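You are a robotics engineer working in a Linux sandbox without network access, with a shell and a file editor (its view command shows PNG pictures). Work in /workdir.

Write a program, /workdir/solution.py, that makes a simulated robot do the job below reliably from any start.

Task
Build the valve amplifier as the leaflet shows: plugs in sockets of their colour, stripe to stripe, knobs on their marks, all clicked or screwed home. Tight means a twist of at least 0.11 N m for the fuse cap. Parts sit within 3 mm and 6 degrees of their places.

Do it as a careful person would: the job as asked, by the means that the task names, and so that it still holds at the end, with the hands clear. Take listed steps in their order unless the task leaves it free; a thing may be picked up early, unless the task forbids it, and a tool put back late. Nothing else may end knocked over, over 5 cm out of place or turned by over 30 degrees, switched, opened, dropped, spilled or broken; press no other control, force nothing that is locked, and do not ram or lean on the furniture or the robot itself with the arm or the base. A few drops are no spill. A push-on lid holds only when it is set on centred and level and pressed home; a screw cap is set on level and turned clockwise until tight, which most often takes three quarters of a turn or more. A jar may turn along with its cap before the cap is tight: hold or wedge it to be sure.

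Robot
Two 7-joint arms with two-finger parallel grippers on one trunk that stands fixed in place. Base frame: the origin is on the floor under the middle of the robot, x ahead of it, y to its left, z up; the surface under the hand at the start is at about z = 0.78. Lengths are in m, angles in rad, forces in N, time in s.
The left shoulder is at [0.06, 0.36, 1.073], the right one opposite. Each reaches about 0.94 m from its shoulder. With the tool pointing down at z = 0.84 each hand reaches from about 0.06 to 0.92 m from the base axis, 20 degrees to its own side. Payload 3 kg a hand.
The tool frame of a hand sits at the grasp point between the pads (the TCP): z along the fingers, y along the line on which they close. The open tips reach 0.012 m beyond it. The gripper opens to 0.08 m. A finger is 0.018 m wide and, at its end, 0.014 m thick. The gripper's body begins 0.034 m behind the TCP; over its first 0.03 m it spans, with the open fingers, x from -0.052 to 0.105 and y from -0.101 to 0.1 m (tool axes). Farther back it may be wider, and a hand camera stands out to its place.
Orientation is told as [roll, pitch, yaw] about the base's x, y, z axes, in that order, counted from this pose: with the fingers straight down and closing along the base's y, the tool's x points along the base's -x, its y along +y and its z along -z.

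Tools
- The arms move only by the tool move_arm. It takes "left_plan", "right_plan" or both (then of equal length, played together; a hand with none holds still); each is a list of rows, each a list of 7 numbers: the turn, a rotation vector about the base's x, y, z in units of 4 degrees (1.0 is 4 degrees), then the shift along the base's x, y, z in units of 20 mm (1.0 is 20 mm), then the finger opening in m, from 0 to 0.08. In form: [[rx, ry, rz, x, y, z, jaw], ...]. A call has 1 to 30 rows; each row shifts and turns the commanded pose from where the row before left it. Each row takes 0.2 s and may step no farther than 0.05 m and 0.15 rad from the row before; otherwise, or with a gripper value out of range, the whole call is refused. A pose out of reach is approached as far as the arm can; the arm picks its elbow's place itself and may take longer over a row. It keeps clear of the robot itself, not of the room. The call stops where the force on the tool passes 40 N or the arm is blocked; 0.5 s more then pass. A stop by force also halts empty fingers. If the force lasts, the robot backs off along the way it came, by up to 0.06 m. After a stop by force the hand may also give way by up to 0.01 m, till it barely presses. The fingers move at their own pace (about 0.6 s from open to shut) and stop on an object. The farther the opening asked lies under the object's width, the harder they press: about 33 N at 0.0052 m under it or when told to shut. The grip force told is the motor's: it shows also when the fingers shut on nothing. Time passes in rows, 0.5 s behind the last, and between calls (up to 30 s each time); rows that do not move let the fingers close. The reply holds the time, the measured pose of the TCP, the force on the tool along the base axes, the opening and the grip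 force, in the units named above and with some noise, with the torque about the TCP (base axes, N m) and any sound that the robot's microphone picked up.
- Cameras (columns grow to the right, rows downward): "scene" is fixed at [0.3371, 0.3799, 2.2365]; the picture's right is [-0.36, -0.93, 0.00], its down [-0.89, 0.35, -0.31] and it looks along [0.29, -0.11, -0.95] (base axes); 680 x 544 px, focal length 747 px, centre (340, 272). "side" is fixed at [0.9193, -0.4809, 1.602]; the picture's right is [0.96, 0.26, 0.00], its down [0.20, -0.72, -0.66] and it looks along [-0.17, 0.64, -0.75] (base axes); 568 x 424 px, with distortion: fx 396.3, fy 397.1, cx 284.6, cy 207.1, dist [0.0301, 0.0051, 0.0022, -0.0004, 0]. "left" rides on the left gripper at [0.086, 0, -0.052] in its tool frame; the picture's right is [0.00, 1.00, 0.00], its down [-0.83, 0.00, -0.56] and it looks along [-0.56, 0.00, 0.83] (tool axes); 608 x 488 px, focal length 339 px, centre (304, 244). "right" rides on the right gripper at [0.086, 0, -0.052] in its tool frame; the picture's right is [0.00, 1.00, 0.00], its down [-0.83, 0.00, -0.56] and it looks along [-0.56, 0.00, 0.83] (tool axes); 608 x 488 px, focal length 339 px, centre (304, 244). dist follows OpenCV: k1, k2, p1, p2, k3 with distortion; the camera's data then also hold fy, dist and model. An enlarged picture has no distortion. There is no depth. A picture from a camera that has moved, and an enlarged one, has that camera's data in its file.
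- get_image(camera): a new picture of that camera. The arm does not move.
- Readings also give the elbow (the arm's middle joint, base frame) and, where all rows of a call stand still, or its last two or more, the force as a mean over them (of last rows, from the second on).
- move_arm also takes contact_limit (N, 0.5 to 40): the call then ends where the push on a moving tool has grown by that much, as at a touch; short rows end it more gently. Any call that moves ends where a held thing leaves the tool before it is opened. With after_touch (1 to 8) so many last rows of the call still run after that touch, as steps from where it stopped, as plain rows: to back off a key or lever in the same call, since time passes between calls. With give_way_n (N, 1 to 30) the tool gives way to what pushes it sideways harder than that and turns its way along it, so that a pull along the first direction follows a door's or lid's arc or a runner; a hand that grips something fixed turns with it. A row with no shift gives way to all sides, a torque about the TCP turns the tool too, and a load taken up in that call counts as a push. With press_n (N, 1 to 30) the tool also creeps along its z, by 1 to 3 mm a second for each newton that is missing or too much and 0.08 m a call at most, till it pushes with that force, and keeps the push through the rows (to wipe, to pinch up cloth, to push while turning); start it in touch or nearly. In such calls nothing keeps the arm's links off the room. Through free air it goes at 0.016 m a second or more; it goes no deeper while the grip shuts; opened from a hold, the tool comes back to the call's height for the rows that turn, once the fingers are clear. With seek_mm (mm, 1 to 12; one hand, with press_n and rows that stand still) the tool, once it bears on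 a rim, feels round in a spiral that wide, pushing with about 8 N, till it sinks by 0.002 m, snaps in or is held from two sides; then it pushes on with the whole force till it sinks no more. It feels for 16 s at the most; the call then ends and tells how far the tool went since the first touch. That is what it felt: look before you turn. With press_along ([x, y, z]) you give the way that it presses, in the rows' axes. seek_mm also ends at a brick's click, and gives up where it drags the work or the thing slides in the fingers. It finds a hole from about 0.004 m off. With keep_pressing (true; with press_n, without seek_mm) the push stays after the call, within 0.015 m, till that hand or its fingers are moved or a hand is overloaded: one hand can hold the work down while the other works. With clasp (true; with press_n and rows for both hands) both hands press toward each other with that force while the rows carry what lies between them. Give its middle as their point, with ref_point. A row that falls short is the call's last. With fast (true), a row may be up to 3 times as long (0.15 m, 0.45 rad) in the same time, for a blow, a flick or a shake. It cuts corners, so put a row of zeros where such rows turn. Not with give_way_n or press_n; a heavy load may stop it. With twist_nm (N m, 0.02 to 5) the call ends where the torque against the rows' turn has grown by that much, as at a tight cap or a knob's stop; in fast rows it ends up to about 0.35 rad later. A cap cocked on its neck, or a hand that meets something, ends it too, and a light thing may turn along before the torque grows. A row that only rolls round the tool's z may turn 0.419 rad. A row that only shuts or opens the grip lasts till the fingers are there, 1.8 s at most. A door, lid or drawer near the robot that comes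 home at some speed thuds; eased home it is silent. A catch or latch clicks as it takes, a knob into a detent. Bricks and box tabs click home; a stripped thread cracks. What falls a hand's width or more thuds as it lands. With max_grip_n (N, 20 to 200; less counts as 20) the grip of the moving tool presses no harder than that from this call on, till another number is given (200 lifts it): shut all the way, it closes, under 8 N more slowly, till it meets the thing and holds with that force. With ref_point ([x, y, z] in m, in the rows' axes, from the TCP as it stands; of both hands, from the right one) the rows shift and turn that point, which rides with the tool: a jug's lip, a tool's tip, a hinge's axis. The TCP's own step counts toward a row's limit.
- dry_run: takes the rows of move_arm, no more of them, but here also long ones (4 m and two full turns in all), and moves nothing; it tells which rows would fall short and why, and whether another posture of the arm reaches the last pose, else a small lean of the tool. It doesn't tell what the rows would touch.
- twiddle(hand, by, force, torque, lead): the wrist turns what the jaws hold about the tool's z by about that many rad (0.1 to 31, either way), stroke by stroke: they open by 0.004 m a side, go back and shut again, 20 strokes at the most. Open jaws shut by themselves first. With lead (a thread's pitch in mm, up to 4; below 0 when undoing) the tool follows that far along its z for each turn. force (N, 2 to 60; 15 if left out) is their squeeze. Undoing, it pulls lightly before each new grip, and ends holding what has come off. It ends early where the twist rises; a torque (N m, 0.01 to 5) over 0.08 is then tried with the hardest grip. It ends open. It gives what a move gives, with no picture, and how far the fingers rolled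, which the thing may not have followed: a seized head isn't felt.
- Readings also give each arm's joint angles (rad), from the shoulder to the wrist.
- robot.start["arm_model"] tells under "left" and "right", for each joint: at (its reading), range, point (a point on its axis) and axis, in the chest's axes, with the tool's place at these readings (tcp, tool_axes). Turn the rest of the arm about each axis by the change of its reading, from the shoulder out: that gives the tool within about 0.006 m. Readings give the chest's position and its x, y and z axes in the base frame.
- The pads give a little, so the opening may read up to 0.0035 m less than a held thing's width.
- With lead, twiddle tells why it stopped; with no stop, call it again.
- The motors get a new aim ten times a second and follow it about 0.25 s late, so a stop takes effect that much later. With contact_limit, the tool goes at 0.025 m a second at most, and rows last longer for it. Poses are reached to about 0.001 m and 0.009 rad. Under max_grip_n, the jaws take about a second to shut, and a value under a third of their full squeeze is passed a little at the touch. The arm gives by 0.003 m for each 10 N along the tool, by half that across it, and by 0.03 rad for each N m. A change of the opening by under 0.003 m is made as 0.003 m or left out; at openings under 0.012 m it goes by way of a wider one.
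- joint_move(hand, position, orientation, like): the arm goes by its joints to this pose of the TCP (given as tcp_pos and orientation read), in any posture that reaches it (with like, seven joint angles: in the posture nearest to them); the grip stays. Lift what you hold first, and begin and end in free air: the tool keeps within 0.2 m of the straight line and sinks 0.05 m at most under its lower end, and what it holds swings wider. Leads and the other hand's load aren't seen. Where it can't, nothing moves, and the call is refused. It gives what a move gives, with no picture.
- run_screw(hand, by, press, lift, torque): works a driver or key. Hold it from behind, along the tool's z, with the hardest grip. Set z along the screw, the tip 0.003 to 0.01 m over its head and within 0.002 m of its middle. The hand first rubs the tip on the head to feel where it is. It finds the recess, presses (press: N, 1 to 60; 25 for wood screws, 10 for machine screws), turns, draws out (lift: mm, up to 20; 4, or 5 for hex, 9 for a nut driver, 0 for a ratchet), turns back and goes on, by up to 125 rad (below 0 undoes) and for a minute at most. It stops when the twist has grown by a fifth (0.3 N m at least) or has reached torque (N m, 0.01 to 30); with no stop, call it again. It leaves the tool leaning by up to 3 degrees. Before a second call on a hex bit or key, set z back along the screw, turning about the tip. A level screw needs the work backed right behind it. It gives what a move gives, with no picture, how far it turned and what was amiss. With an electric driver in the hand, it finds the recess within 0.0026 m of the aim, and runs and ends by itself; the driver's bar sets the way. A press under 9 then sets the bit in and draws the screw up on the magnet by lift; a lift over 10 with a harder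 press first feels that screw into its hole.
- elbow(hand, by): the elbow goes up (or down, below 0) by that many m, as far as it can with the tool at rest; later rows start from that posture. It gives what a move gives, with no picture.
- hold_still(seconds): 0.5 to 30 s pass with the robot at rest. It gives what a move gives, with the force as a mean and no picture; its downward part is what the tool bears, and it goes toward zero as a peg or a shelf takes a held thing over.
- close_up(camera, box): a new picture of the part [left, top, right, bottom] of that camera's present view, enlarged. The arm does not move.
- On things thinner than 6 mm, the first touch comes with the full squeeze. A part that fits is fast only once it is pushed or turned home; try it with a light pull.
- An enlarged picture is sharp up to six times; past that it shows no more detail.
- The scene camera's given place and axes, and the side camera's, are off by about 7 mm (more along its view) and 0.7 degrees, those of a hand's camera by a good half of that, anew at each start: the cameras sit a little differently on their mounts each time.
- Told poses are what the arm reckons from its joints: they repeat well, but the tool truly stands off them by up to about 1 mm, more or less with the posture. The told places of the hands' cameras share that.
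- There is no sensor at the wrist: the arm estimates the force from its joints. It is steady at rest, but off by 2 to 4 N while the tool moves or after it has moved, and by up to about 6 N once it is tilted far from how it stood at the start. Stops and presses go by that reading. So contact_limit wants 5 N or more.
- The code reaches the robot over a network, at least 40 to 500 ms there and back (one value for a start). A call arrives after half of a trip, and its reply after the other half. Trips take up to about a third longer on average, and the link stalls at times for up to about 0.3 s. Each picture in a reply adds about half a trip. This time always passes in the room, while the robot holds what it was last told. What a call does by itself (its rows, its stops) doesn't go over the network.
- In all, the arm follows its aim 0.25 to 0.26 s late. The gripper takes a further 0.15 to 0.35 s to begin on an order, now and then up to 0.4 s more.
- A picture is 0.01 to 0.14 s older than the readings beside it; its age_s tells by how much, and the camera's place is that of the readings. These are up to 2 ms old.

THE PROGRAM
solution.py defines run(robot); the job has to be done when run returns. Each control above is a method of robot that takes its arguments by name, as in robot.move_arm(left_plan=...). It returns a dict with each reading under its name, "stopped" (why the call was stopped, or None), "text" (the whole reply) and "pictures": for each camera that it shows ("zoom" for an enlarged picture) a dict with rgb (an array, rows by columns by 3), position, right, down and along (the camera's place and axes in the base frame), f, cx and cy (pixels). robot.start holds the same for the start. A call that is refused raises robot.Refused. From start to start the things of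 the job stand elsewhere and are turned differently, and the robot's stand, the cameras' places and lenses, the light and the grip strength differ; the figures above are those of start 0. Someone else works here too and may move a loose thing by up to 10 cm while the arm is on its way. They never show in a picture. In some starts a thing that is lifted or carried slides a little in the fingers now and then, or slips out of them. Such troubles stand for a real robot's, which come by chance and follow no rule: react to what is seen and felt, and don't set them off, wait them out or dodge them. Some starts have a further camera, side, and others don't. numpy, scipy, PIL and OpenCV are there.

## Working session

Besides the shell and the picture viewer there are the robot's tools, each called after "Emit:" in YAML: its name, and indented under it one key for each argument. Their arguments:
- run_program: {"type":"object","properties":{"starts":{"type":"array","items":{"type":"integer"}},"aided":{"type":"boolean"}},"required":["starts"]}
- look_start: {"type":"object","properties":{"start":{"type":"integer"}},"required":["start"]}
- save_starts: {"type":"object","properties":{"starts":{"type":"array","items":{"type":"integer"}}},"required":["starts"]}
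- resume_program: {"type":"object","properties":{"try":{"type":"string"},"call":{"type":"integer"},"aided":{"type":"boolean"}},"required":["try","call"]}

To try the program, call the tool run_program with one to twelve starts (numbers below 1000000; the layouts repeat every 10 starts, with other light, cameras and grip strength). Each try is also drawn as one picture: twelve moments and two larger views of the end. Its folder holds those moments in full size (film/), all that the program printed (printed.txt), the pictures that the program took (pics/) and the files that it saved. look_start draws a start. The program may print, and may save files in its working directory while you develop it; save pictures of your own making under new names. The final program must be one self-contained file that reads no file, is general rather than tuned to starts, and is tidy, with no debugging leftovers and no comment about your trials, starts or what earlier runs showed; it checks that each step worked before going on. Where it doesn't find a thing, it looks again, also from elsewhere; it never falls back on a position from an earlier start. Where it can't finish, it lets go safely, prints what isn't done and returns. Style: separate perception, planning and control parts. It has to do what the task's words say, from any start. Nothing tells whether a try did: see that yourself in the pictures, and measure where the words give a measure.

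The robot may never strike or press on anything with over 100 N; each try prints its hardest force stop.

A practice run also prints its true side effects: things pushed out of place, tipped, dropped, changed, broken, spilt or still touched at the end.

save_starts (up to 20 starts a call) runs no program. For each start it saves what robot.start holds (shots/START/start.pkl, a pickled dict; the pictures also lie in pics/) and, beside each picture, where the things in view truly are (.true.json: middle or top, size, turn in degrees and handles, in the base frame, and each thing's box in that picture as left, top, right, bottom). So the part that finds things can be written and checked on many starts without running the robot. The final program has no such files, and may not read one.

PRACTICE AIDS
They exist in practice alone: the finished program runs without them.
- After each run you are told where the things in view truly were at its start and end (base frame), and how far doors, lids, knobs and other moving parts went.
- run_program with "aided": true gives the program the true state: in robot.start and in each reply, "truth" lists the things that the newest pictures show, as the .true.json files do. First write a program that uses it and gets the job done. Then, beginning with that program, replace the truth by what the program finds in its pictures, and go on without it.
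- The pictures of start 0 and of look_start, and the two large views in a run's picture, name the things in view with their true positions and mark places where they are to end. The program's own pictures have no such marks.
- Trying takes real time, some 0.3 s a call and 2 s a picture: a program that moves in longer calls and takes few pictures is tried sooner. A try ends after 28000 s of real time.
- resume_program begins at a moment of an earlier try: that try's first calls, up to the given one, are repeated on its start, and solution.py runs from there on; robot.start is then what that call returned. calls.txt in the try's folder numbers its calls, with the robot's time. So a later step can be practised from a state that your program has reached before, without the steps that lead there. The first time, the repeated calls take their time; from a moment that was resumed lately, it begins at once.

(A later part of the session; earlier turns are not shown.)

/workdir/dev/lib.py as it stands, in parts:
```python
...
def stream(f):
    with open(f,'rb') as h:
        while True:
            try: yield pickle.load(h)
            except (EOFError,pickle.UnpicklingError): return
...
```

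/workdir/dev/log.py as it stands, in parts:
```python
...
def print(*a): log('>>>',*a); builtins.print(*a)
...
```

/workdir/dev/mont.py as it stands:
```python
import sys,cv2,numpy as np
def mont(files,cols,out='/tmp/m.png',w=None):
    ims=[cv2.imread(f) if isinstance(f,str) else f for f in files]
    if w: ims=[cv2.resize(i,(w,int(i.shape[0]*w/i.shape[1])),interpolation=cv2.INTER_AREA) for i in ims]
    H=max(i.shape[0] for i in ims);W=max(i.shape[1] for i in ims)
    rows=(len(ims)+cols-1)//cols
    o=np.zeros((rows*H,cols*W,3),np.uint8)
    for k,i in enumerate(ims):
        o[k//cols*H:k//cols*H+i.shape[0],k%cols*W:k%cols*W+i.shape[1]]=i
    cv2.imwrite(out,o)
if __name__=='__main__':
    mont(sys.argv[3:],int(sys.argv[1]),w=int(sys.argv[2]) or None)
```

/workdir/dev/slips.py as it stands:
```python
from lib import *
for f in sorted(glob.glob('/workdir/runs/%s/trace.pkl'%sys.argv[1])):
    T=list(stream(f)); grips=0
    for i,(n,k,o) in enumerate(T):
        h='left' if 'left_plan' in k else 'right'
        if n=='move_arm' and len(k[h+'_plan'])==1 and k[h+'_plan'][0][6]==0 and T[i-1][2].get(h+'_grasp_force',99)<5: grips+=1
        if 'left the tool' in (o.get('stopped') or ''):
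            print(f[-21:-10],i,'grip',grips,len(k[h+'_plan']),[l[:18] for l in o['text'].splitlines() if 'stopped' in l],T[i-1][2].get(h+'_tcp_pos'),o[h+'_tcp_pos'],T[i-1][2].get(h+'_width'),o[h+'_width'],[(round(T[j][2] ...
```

```bash
cd /workdir/dev && f(){ sed -E 's/ +/ /g; s/\[ /[/g' | cut -d' ' -f3- | cut -c1-170; }; grep -B6 -A1 crash ../runs/022_start31/log.txt | f; python slips.py '02[12]*' | cut -c1-200; python - <<'EOF'
from lib import *
T=list(stream('/workdir/runs/022_start31/trace.pkl'))
n,k,o=T[773]; r=np.array(k['left_plan']); print((np.cumsum(r[:,3:6],0)*.02+T[772][2]['left_tcp_pos']).round(3)[:10].tolist())
EOF
echo; grep -A9 'c96 >>> Setback' ../runs/022_start30/log.txt | f; echo; grep -B7 -m1 'no way was found to take a rect' ../runs/022_start36/log.txt | f; grep 'rectifier' ../runs/018_start6/log.txt ../runs/019_start26/log.txt | head -4| f;echo; grep -B9 -A12 'c1620 >>>' ../runs/022_start36/log.txt | f
```

```text
c762 plan 3s driver valve [0.572 0.472 0.803] left -> ring tilt 41/50 cost 2.7 grip [-5. 0. 56.]
c766 examine #108 2 OK from s0.59 driver valve [0.571 0.472 0.803] s0.66 ERR [-0.7 -0.4 0.2] lean 93/92
c766 plan 2s driver valve [0.571 0.472 0.803] left -> ring tilt 43/50 cost 2.7 grip [-5. 0. 56.]
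c768 confirm #109 True d0.3/-0.0 s0.64 driver valve ERR [-0.7 -0.4 0.2] lean 93/92
c771 lower False [0.1 -0.1 0.1] [0.1 -0.1 0.1] [-2.9 0.9 -0.6] 0.0459
c772 taken 0.0265 0.028 34.5
c773 ! move_arm heard: crash stopped in row 8 (left hand): the held thing left the tool; the commanded pose is now the measured one
c773 >>> Setback: the left arm was stopped on its way.
/021_start7 132 grip 4 30 ['stopped in row 14 '] [0.5992, -0.3569, 0.8377] [0.6595, -0.2389, 0.8693] 0.0384 0.0 []
022_start31 773 grip 27 28 ['stopped in row 8 ('] [0.5496, 0.451, 0.8063] [0.4828, 0.4381, 0.8499] 0.0265 0.0 [(0.0, 'heard: crash')]
022_start31 1076 grip 29 25 ['stopped in row 6 ('] [0.7329, -0.1097, 0.837] [0.7239, -0.0888, 0.8702] 0.0381 0.0 []
022_start31 1323 grip 33 16 ['stopped in row 6 ('] [0.6227, -0.3033, 0.8135] [0.6348, -0.1705, 0.8535] 0.0194 0.0 []
[[0.55, 0.451, 0.823], [0.55, 0.451, 0.839], [0.55, 0.451, 0.839], [0.539, 0.449, 0.842], [0.526, 0.447, 0.846], [0.508, 0.443, 0.848], [0.487, 0.439, 0.848], [0.475, 0.437, 0.852], [0.463, 0.435, 0.86], [0.457, 0.435, 0.868]]

203 c96 >>> Setback: fumble.
267 c138 search #6 20 79 21s
267 c138 search #7 20 0 0s
267 c138 surveyed: missing [] rings 9
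267 c138 plan 5s transformer cover [0.893 0.196 0.813] left -> 0 tilt 19/20 cost 3.7 grip [-0. -13. 54.]
298 c142 examine #8 2 OK from s0.50 transformer cover [0.893 0.197 0.814] s0.56 M 1.00 ERR [-0.2 -0.3 0.3] lean 0/0 yaw 0.1
298 c142 plan 5s transformer cover [0.893 0.197 0.814] left -> 0 tilt 20/20 cost 3.5 grip [-0. -13. 43.]
307 c144 confirm #9 True d0.4/0.4 s0.45 M transformer cover ERR [-0.2 -0.3 0.3] lean 0/0 yaw 0.1
314 c147 lower False [-0.2 -0.4 0. ] [-0. 0. 0.3] [1. 1.1 2.2] 0.062
316 c148 taken 0.058 0.057 40.1

c569 plan 1s driver valve [0.545 0.384 0.803] left -> ring tilt 43/50 cost 1.4 grip [-5. -0. 36.]
c572 confirm #52 True d0.2/-0.0 s0.56 driver valve ERR [0.2 1.2 -0. ] lean 93/92
c575 lower False [0. -0.1 -0. ] [-0.1 -0.1 0. ] [-0.9 0.6 2.2] 0.0458
c576 taken 0.0269 0.028 41.5
c579 held #53 s0.46/0.41 d [-0.2 -0.4 -0. ] [-0.3 0.4 -0. ] ERR [-0.2 0.3 1. ] lean 1/1 yaw 101.1 prior ERR [-0.3 0.5 1. ] lean 0/1 yaw 101.1
c581 lower True [0.2 -0.5 -0.4] [-0.2 0. 0. ] [1.2 2. 3.5] 0.0269
c584 plan 1s None
c584 >>> Setback: no way was found to take a rectifier valve.
406 c237 examine #31 2 OK from s0.51 rectifier valve [0.682 0.295 0.806] s0.56 ERR [-0.1 0.1 -1.2] lean 85/85
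406 c237 plan 1s rectifier valve [0.682 0.295 0.806] left -> mat tilt 21/10 cost 6.9 grip [-12. 4. 3.]
410 c241 examine #32 2 OK from s0.56 rectifier valve [0.682 0.295 0.806] s0.55 ERR [-0.1 -0.1 -1.1] lean 85/85
410 c241 plan 0s rectifier valve [0.682 0.295 0.806] left -> mat tilt 21/10 cost 6.9 grip [-12. 4. 3.]

c1600 confirm #172 True d0.4/0.1 s0.76 M control knob ERR [0.1 0.2 0.6] lean 0/0 yaw -0.1
c1603 lower False [0.1 0.3 0.7] [0.2 0.2 -0.2] [-0.5 2.9 1. ] 0.0416
c1604 taken 0.0198 0.024 41.9
c1606 held #173 s0.70/0.73 d [0.1 0.2 -1.1] [-0.2 -0. 0. ] M ERR [0.3 -0.6 0.9] lean 0/0 yaw -15.0 prior ERR [0.3 -0.9 2. ] lean 0/0 yaw -15.0
c1609 lower True [0.6 -0.1 1.1] [0.1 -0. 0. ] [1.5 2.4 1.8] 0.0198
c1611 ! move_arm heard: snap 
c1611 push True h-0.2 [-5.2 -4.5 23.7]
c1615 SEATED #174 False d0.3/15.0 s0.69 M control knob ERR [-0.2 0.2 0.6] lean 0/0 yaw -15.0
c1620 examine #175 2 OK from s0.77 control knob [0.66 0.09 0.845] s0.72 M 1.00 ERR [-0.2 -0. 0.6] lean 0/0 yaw -0.1
c1620 >>> Setback: the control knob does not sit right.
c1620 plan 10s control knob [0.66 0.09 0.845] right -> 0 tilt 5/5 cost 0.5 grip [0. 0. 23.]
c1622 confirm #176 True d0.3/0.1 s0.71 M control knob ERR [-0.2 -0. 0.6] lean 0/0 yaw -0.1
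c1624 lower False [-0.1 -0. 0.2] [-0.1 -0.1 0.1] [-1.7 3. 1.3] 0.0416
c1625 taken 0.0196 0.024 42.2
c1626 ! move_arm heard: pop 
c1627 held #177 s0.71/0.71 d [0.1 0.2 -0.4] [0.3 -0.1 0. ] M ERR [0.1 0.4 0.8] lean 0/0 yaw 0.2 prior ERR [-0. 0.2 1.2] lean 0/0 yaw 0.2
c1630 lower True [0.7 -0.1 1. ] [-0.3 0.1 -0.3] [1.8 3.2 2.7] 0.0196
c1632 ! move_arm heard: snap 
c1632 push True h0.2 [-7.5 -2.8 20.2]
c1636 SEATED #178 True d0.3/0.4 s0.72 M control knob ERR [-0.2 0.2 0.6] lean 0/0 yaw -0.0
c1636 plan 3s control knob [0.657 -0.15 0.798] right -> 1 tilt 10/10 cost 0.8 grip [-0. 1. 23.]
c1638 confirm #179 True d0.2/-0.1 s0.71 M control knob ERR [0.4 -0.1 0.6] lean 0/0 yaw 0.1
```

```bash
cd /workdir && ls -la . dev src && wc -l src/*.py && cat dev/build.sh dev/log.py dev/lib.py
```

```text
.:
total 160
drwxr-xr-x  8 agent agent   4096 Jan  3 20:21 .
drwxr-xr-x 22 root  root    4096 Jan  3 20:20 ..
drwxr-xr-x  2 agent agent   4096 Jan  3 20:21 dev
drwxr-xr-x  2 agent agent   4096 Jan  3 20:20 pics
drwxr-xr-x 59 agent agent   4096 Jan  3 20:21 runs
drwxr-xr-x 22 agent agent   4096 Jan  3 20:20 shots
-rw-r--r--  1 agent agent 124851 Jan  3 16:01 solution.py
drwxr-xr-x  2 agent agent   4096 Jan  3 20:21 src
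drwxr-xr-x  3 agent agent   4096 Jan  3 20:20 start0

dev:
total 1852
drwxr-xr-x 2 agent agent    4096 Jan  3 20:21 .
drwxr-xr-x 8 agent agent    4096 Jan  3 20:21 ..
-rw-r--r-- 1 agent agent    1239 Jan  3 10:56 an.py
-rw-r--r-- 1 agent agent    2301 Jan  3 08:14 base.py
-rw-r--r-- 1 agent agent   67488 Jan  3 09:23 benches.pkl
-rwxr-xr-x 1 agent agent     189 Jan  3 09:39 build.sh
-rw-r--r-- 1 agent agent    2462 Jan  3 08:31 c1.py
-rw-r--r-- 1 agent agent    3388 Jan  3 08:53 col.py
-rw-r--r-- 1 agent agent 1552267 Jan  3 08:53 cols.pkl
-rw-r--r-- 1 agent agent    1284 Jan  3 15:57 cover.py
-rw-r--r-- 1 agent agent    2696 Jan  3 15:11 drop.py
-rw-r--r-- 1 agent agent     816 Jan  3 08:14 e1.py
-rw-r--r-- 1 agent agent    1170 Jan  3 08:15 e2.py
-rw-r--r-- 1 agent agent    1589 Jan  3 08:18 e3.py
-rw-r--r-- 1 agent agent     943 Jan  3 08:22 e4.py
-rw-r--r-- 1 agent agent     782 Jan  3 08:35 e5.py
-rw-r--r-- 1 agent agent    1844 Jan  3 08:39 e6.py
-rw-r--r-- 1 agent agent    1452 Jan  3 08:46 e7.py
-rw-r--r-- 1 agent agent     349 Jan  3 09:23 ed.py
-rw-r--r-- 1 agent agent     512 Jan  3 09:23 fixb.py
-rw-r--r-- 1 agent agent     806 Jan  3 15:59 fumble.py
-rw-r--r-- 1 agent agent    1202 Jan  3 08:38 h.py
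-rw-r--r-- 1 agent agent     976 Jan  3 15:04 jm.py
-rw-r--r-- 1 agent agent    1516 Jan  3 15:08 kn.py
-rw-r--r-- 1 agent agent     970 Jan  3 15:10 kseat.py
-rw-r--r-- 1 agent agent    1193 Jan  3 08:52 lab.py
-rw-r--r-- 1 agent agent   49548 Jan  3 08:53 labels.pkl
-rw-r--r-- 1 agent agent    2499 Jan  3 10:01 lib.py
-rw-r--r-- 1 agent agent    5510 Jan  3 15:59 log.py
-rw-r--r-- 1 agent agent     604 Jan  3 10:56 marks.py
-rw-r--r-- 1 agent agent     742 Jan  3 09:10 mkbench.py
-rw-r--r-- 1 agent agent     606 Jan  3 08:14 mont.py
-rw-r--r-- 1 agent agent    2832 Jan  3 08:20 off.py
-rw-r--r-- 1 agent agent    2085 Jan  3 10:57 rims.py
-rw-r--r-- 1 agent agent     760 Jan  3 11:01 shields.py
-rw-r--r-- 1 agent agent    1071 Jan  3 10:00 show.py
-rw-r--r-- 1 agent agent     720 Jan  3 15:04 slips.py
-rw-r--r-- 1 agent agent     727 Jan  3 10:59 stuck.py
-rw-r--r-- 1 agent agent    1339 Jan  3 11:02 t_all.py
-rw-r--r-- 1 agent agent    1663 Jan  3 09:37 t_cov.py
-rw-r--r-- 1 agent agent    1211 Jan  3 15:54 t_deck.py
-rw-r--r-- 1 agent agent     762 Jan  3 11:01 t_knob.py
-rw-r--r-- 1 agent agent    1076 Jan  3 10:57 t_mark.py
-rw-r--r-- 1 agent agent    1393 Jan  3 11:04 t_plan.py
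-rw-r--r-- 1 agent agent     626 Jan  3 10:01 t_rec.py
-rw-r--r-- 1 agent agent     838 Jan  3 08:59 t_s2.py
-rw-r--r-- 1 agent agent     863 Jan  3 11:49 t_sc.py
-rw-r--r-- 1 agent agent    1068 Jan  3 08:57 t_search.py
-rw-r--r-- 1 agent agent     690 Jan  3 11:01 t_sh.py
-rw-r--r-- 1 agent agent     878 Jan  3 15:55 t_tum.py
-rw-r--r-- 1 agent agent     502 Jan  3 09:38 t_x.py
-rw-r--r-- 1 agent agent     756 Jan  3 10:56 tf.py
-rw-r--r-- 1 agent agent    1154 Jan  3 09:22 top.py
-rw-r--r-- 1 agent agent     500 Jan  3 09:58 tr.py
-rw-r--r-- 1 agent agent    1953 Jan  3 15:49 tum.py
-rw-r--r-- 1 agent agent    1287 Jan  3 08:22 x.py

src:
total 152
drwxr-xr-x 2 agent agent  4096 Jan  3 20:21 .
drwxr-xr-x 8 agent agent  4096 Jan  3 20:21 ..
-rw-r--r-- 1 agent agent  3946 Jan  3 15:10 00_head.py
-rw-r--r-- 1 agent agent 11813 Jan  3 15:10 10_kit.py
-rw-r--r-- 1 agent agent  7562 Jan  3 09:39 20_view.py
-rw-r--r-- 1 agent agent  5640 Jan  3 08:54 22_chassis.py
-rw-r--r-- 1 agent agent 16594 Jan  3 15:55 24_fit.py
-rw-r--r-- 1 agent agent  8052 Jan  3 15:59 26_search.py
-rw-r--r-- 1 agent agent  5565 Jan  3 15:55 28_measure.py
-rw-r--r-- 1 agent agent  4828 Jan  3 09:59 30_reach.py
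-rw-r--r-- 1 agent agent  8995 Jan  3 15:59 32_space.py
-rw-r--r-- 1 agent agent 14350 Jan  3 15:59 34_plan.py
-rw-r--r-- 1 agent agent  4650 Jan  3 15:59 36_sight.py
-rw-r--r-- 1 agent agent  9757 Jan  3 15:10 40_arm.py
-rw-r--r-- 1 agent agent  6337 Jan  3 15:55 42_lookout.py
-rw-r--r-- 1 agent agent  7697 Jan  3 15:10 44_fitter.py
-rw-r--r-- 1 agent agent  2749 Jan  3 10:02 46_run.py
   145 src/00_head.py
   255 src/10_kit.py
   150 src/20_view.py
   108 src/22_chassis.py
   314 src/24_fit.py
   148 src/26_search.py
   102 src/28_measure.py
    83 src/30_reach.py
   170 src/32_space.py
   253 src/34_plan.py
    81 src/36_sight.py
   215 src/40_arm.py
   119 src/42_lookout.py
   171 src/44_fitter.py
    70 src/46_run.py
  2384 total
#!/bin/sh
cd /workdir; if [ "$1" = final ]; then cat src/*.py > solution.py; else cat src/*.py dev/log.py $1 > solution.py; fi; python -c "import ast;ast.parse(open('solution.py').read())"


# ---------------- dev logging ----------------
import pickle, time, traceback, builtins
np.set_printoptions(precision=4, suppress=True, linewidth=200)
_T0=time.time(); _LOG=open('log.txt','w'); _REC=open('rec.pkl','wb'); _S=dict(truth=None,calls=0,t=0,n=0,seen={})
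def log(*a): builtins.print('%4d %5.0f c%d'%(time.time()-_T0,_S['t'],_S['calls']),*a,file=_LOG,flush=True)
def print(*a): log('>>>',*a); builtins.print(*a)
def dumpv(v): return dict(png=cv2.imencode('.jpg',v.rgb,[cv2.IMWRITE_JPEG_QUALITY,98,cv2.IMWRITE_JPEG_SAMPLING_FACTOR,cv2.IMWRITE_JPEG_SAMPLING_FACTOR_444])[1],position=v.camera.p,right=v.camera.R[:,0],down=v.camera.R[:,1],along=v.camera.R[:,2],f=v.focal,cx=v.centre[0]+.5,cy=v.centre[1]+.5,tool=None if v.tool is None else (v.tool.p,v.tool.R),opening=v.opening,white=v.white)
def dumpp(q): return q and (q.kind.name,q.pose.p,q.pose.R,q.score,q.doubt,q.seat,q.mark_seen)
def rec(what,views,*parts):
    b=_S.get('bench'); _S['n']+=1
    pickle.dump(dict(n=_S['n'],what=what,views=[dumpv(v) for v in views],parts=[dumpp(q) for q in parts],truth=_S['truth'],call=_S['calls'],chassis=(b.chassis.p,b.chassis.R),bench=[dumpp(q) for q in b.parts]),_REC); _REC.flush(); return '#%d'%_S['n']
def err(q):
    T=[t for t in _S['truth'] or [] if t['name']==q.kind.name and np.linalg.norm(q.middle-t['centre'])<.025]
    if not T: return ''
    t=min(T,key=lambda t:np.linalg.norm(q.middle-t['centre']))
    return 'ERR %s lean %.0f/%d%s'%(((q.middle-t['centre'])/MM).round(1),q.pose.lean/DEG,t['tilt'],' yaw %.1f'%(wrap(q.kind.symmetry*(q.pose.yaw-(t['yaw']+90)*DEG))/q.kind.symmetry/DEG) if q.kind.symmetry and q.standing else '')
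def pd(q): return 'None' if not q else '%s %s s%.2f%s %s'%(q.kind.name,q.middle.round(3),q.score,' M %.2f'%q.mark_seen if q.marked else '',err(q))
_TR=open('trace.pkl','wb')
class Spy:
    def __init__(s,r): s.r=r; s.start=r.start; s.Refused=r.Refused; pickle.dump(('start',{},{k:v for k,v in r.start.items() if k!='pictures'}),_TR)
    def __getattr__(s,n):
        def f(**k):
            try: o=getattr(s.r,n)(**k)
            except s.Refused as e: log('   REFUSED',n,str(e)[:200]); raise
            _S['calls']+=1; _S['t']=o.get('time_s',_S['t'])
            pickle.dump((n,k,dict({a:b for a,b in o.items() if a not in('pictures','truth')},real=time.time()-_T0)),_TR); _TR.flush()
            if n in('get_image','close_up'): _S['truth']=o.get('truth')
            h=[l[:200] for l in o['text'].splitlines() if not l.startswith(('left_','right_','chest','time_s','stops so','stopped')) and 'joints allow' not in l] if n not in('get_image','close_up') else []
            st=o['stopped'] or ''
            if 'changed by as much' in st: st=''
            if h or st: log('   !',n,*h,st[:150])
            return o
        return f
def wrapf(owner,name,after):
    g=globals(); f=g[name] if owner is None else getattr(owner,name)
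    def w(*a,**k):
        t=time.time(); r=f(*a,**k); _S['dt']=time.time()-t; after(r,*a,**k); return r
    g.__setitem__(name,w) if owner is None else setattr(owner,name,w)
wrapf(Bench,'__init__',lambda r,s,*a:_S.update(bench=s))
wrapf(Lookout,'calibrate',lambda r,s,h:log('calib',h,(s.crew.arms[h].mount_error/MM).round(1),s.bench.chassis.p,'%.4f'%s.bench.chassis.yaw,s.crew.arms[h].white.round(2)))
wrapf(None,'find_parts',lambda r,v,*a,**k:log('search',rec('survey',v,*r),len(v),len(r),'%.0fs'%_S['dt']))
wrapf(Lookout,'survey',lambda r,s,*a,**k:log('surveyed: missing',[k.name for k in LEAFLET if s.bench.missing(k)],'rings',len(s.bench.loose(RING))))
wrapf(None,'measure',lambda r,q,v,*a,**k:_S.update(m=(v,q,r)))
def _ex(r,s,q,*a,**k):
    v,q0,f=_S.pop('m',([],q,None)); log('examine',rec('examine',v,q,f),len(v),'OK' if r else 'REJECT','from s%.2f'%q.score,pd(f))
wrapf(Lookout,'examine',_ex)
wrapf(None,'fit_part',lambda r,*a,**k:_S.update(f=r,f0=_S.get('f')))
def _cf(r,v,q,sp):
    f=Part(q.kind,*fit_outline(q.kind,q.pose,[v],freedom(1*MM,.3*MM,.005,.02),sp)); f=rechecked(replace(f,mark_seen=q.mark_seen),v,sp)
    log('  confirm' if q.seat is None else '  SEATED',rec('confirm',[v],q,f),r,'d%.1f/%.1f'%(np.linalg.norm(q.middle-f.middle)/MM,(q.pose.inverse()@f.pose).yaw/DEG),'s%.2f'%f.score,'M'*int(f.marked),q.kind.name,err(q))
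wrapf(None,'confirms',_cf)
wrapf(None,'measure_held',lambda r,q,v,*a:log('  held',rec('held',[v],q,r),'s%.2f/%.2f'%(_S['f0'].score,_S['f'].score),'d',((r.pose.p-q.pose.p)/MM).round(1),(rotation_vector(r.pose.R@q.pose.R.T)/DEG).round(1),'M' if r.marked else '',err(r),'prior',err(q)))
wrapf(Planner,'next_move',lambda m,s,k:log('plan %.0fs'%_S['dt'],m and '%s %s %s -> %s tilt %d/%d cost %.1f grip %s'%(m.part.kind.name,m.part.middle.round(3),m.hand,'ring' if m.ring else 'mat' if m.seat is None else m.seat,180.5-(m.part.pose@m.grip).lean/DEG,180.5-(m.goal@m.grip).lean/DEG,m.cost,(m.grip.p/MM).round())))
wrapf(Arm,'lower',lambda r,s,g,*a,**k:log('  lower',r,((s.pose.p-g.p)/MM).round(1),(rotation_vector(s.pose.R@g.R.T)/DEG).round(1),s.force,s.width))
wrapf(Fitter,'take',lambda r,s:log('  taken',s.arm.width,s.move.width,s.arm.reading('grasp_force')))
wrapf(Fitter,'push_home',lambda r,s,f:log('  push',r,'h%.1f'%(s.height/MM),s.arm.force))
_run=run
def run(robot):
    try: _run(Spy(robot))
    except BaseException: log(traceback.format_exc()); builtins.print(traceback.format_exc()[-500:])
    log('end')
Builder.TRIES=6
_ds=Builder.do_step
Builder.do_step=lambda s,k:(_ds(s,k),log('== step',k.name,s.bench.free_seats(k),'MB',__import__('resource').getrusage(0).ru_maxrss//1000))
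import glob,sys,pickle,time,os
sys.path.insert(0,'/workdir/dev')
for _f in sorted(glob.glob('/workdir/src/*.py')):
    exec(compile(open(_f).read(),_f,'exec'))
from mont import mont
np.set_printoptions(precision=4,suppress=True,linewidth=200)
def mkview(d):
    if 'png' in d: d=dict(d,rgb=cv2.imdecode(d['png'],1))
    v=View(d,d.get("white",np.ones(3)),tool=d.get('tool') and Pose(*d['tool']),opening=d.get('opening')); return v
def dataset(k):
    d=pickle.load(open(glob.glob(f'/workdir/runs/00[89]_start{k}/data.pkl')[0],'rb'))
    return [mkview(v) for v in d['survey']],Pose(*d['chassis'][0]),d['truth']
STARTS=[0,1,2,3,4,5,6,7,8,9,10,14,17]
KINDS={k.name:k for k in LEAFLET}
def tri(obs):
    A=np.zeros((3,3));b=np.zeros(3)
    for v,uv in obs:
        r=unit(v.rays(uv));M=np.eye(3)-np.outer(r,r);A+=M;b+=M@v.camera.p
    return np.linalg.solve(A,b)
def gam(rgb,g=0.5): return (255*(rgb/255.)**g).astype(np.uint8)[...,::-1].copy()
def draw(v,items,g=.6,crop=None,size=300):
    im=gam(v.rgb,g); off=np.zeros(2); k=1
    if crop is not None:
        c=v.project(crop[0]); r=crop[1]/v.pixel_size(crop[0]); k=size/2/r; off=c-r
        im=cv2.warpAffine(im,np.array([[k,0,-k*off[0]],[0,k,-k*off[1]]]),(size,size),flags=cv2.INTER_CUBIC)
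    for kind,pose,*col in items:
        p,_=kind.shape.outline(pose.inverse().apply(v.camera.p),2*MM)
        p=pose.apply(p); sh=v.shows(p)
        for q in ((v.project(p)-off)*k)[sh]: cv2.circle(im,(int(q[0]*16),int(q[1]*16)),14,col[0] if col else (255,0,255),-1,cv2.LINE_AA,4)
    return im
def label(im,t): cv2.putText(im,t,(3,14),0,.45,(0,0,0),3); cv2.putText(im,t,(3,14),0,.45,(0,255,255),1); return im
def stream(f):
    with open(f,'rb') as h:
        while True:
            try: yield pickle.load(h)
            except (EOFError,pickle.UnpicklingError): return
def mkpart(t): return t and Part((KINDS|{RING.name:RING})[t[0]],Pose(t[1],t[2]),*t[3:])
def terr(q,truth):
    T=[t for t in truth or [] if t['name']==q.kind.name and np.linalg.norm(q.middle-t['centre'])<.025]
    if not T: return ''
    t=min(T,key=lambda t:np.linalg.norm(q.middle-t['centre']))
    return 'ERR %s lean %.0f/%d%s'%(((q.middle-t['centre'])/MM).round(1),q.pose.lean/DEG,t['tilt'],' yaw %.1f'%(wrap(q.kind.symmetry*(q.pose.yaw-(t['yaw']+90)*DEG))/q.kind.symmetry/DEG) if q.kind.symmetry and q.standing else '')
def rspace(r,q):
    return Space(Pose(*r['chassis']),[p for p in map(mkpart,r['bench']) if not(p.kind is q.kind and np.linalg.norm(p.middle-q.middle)<.012)])
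```

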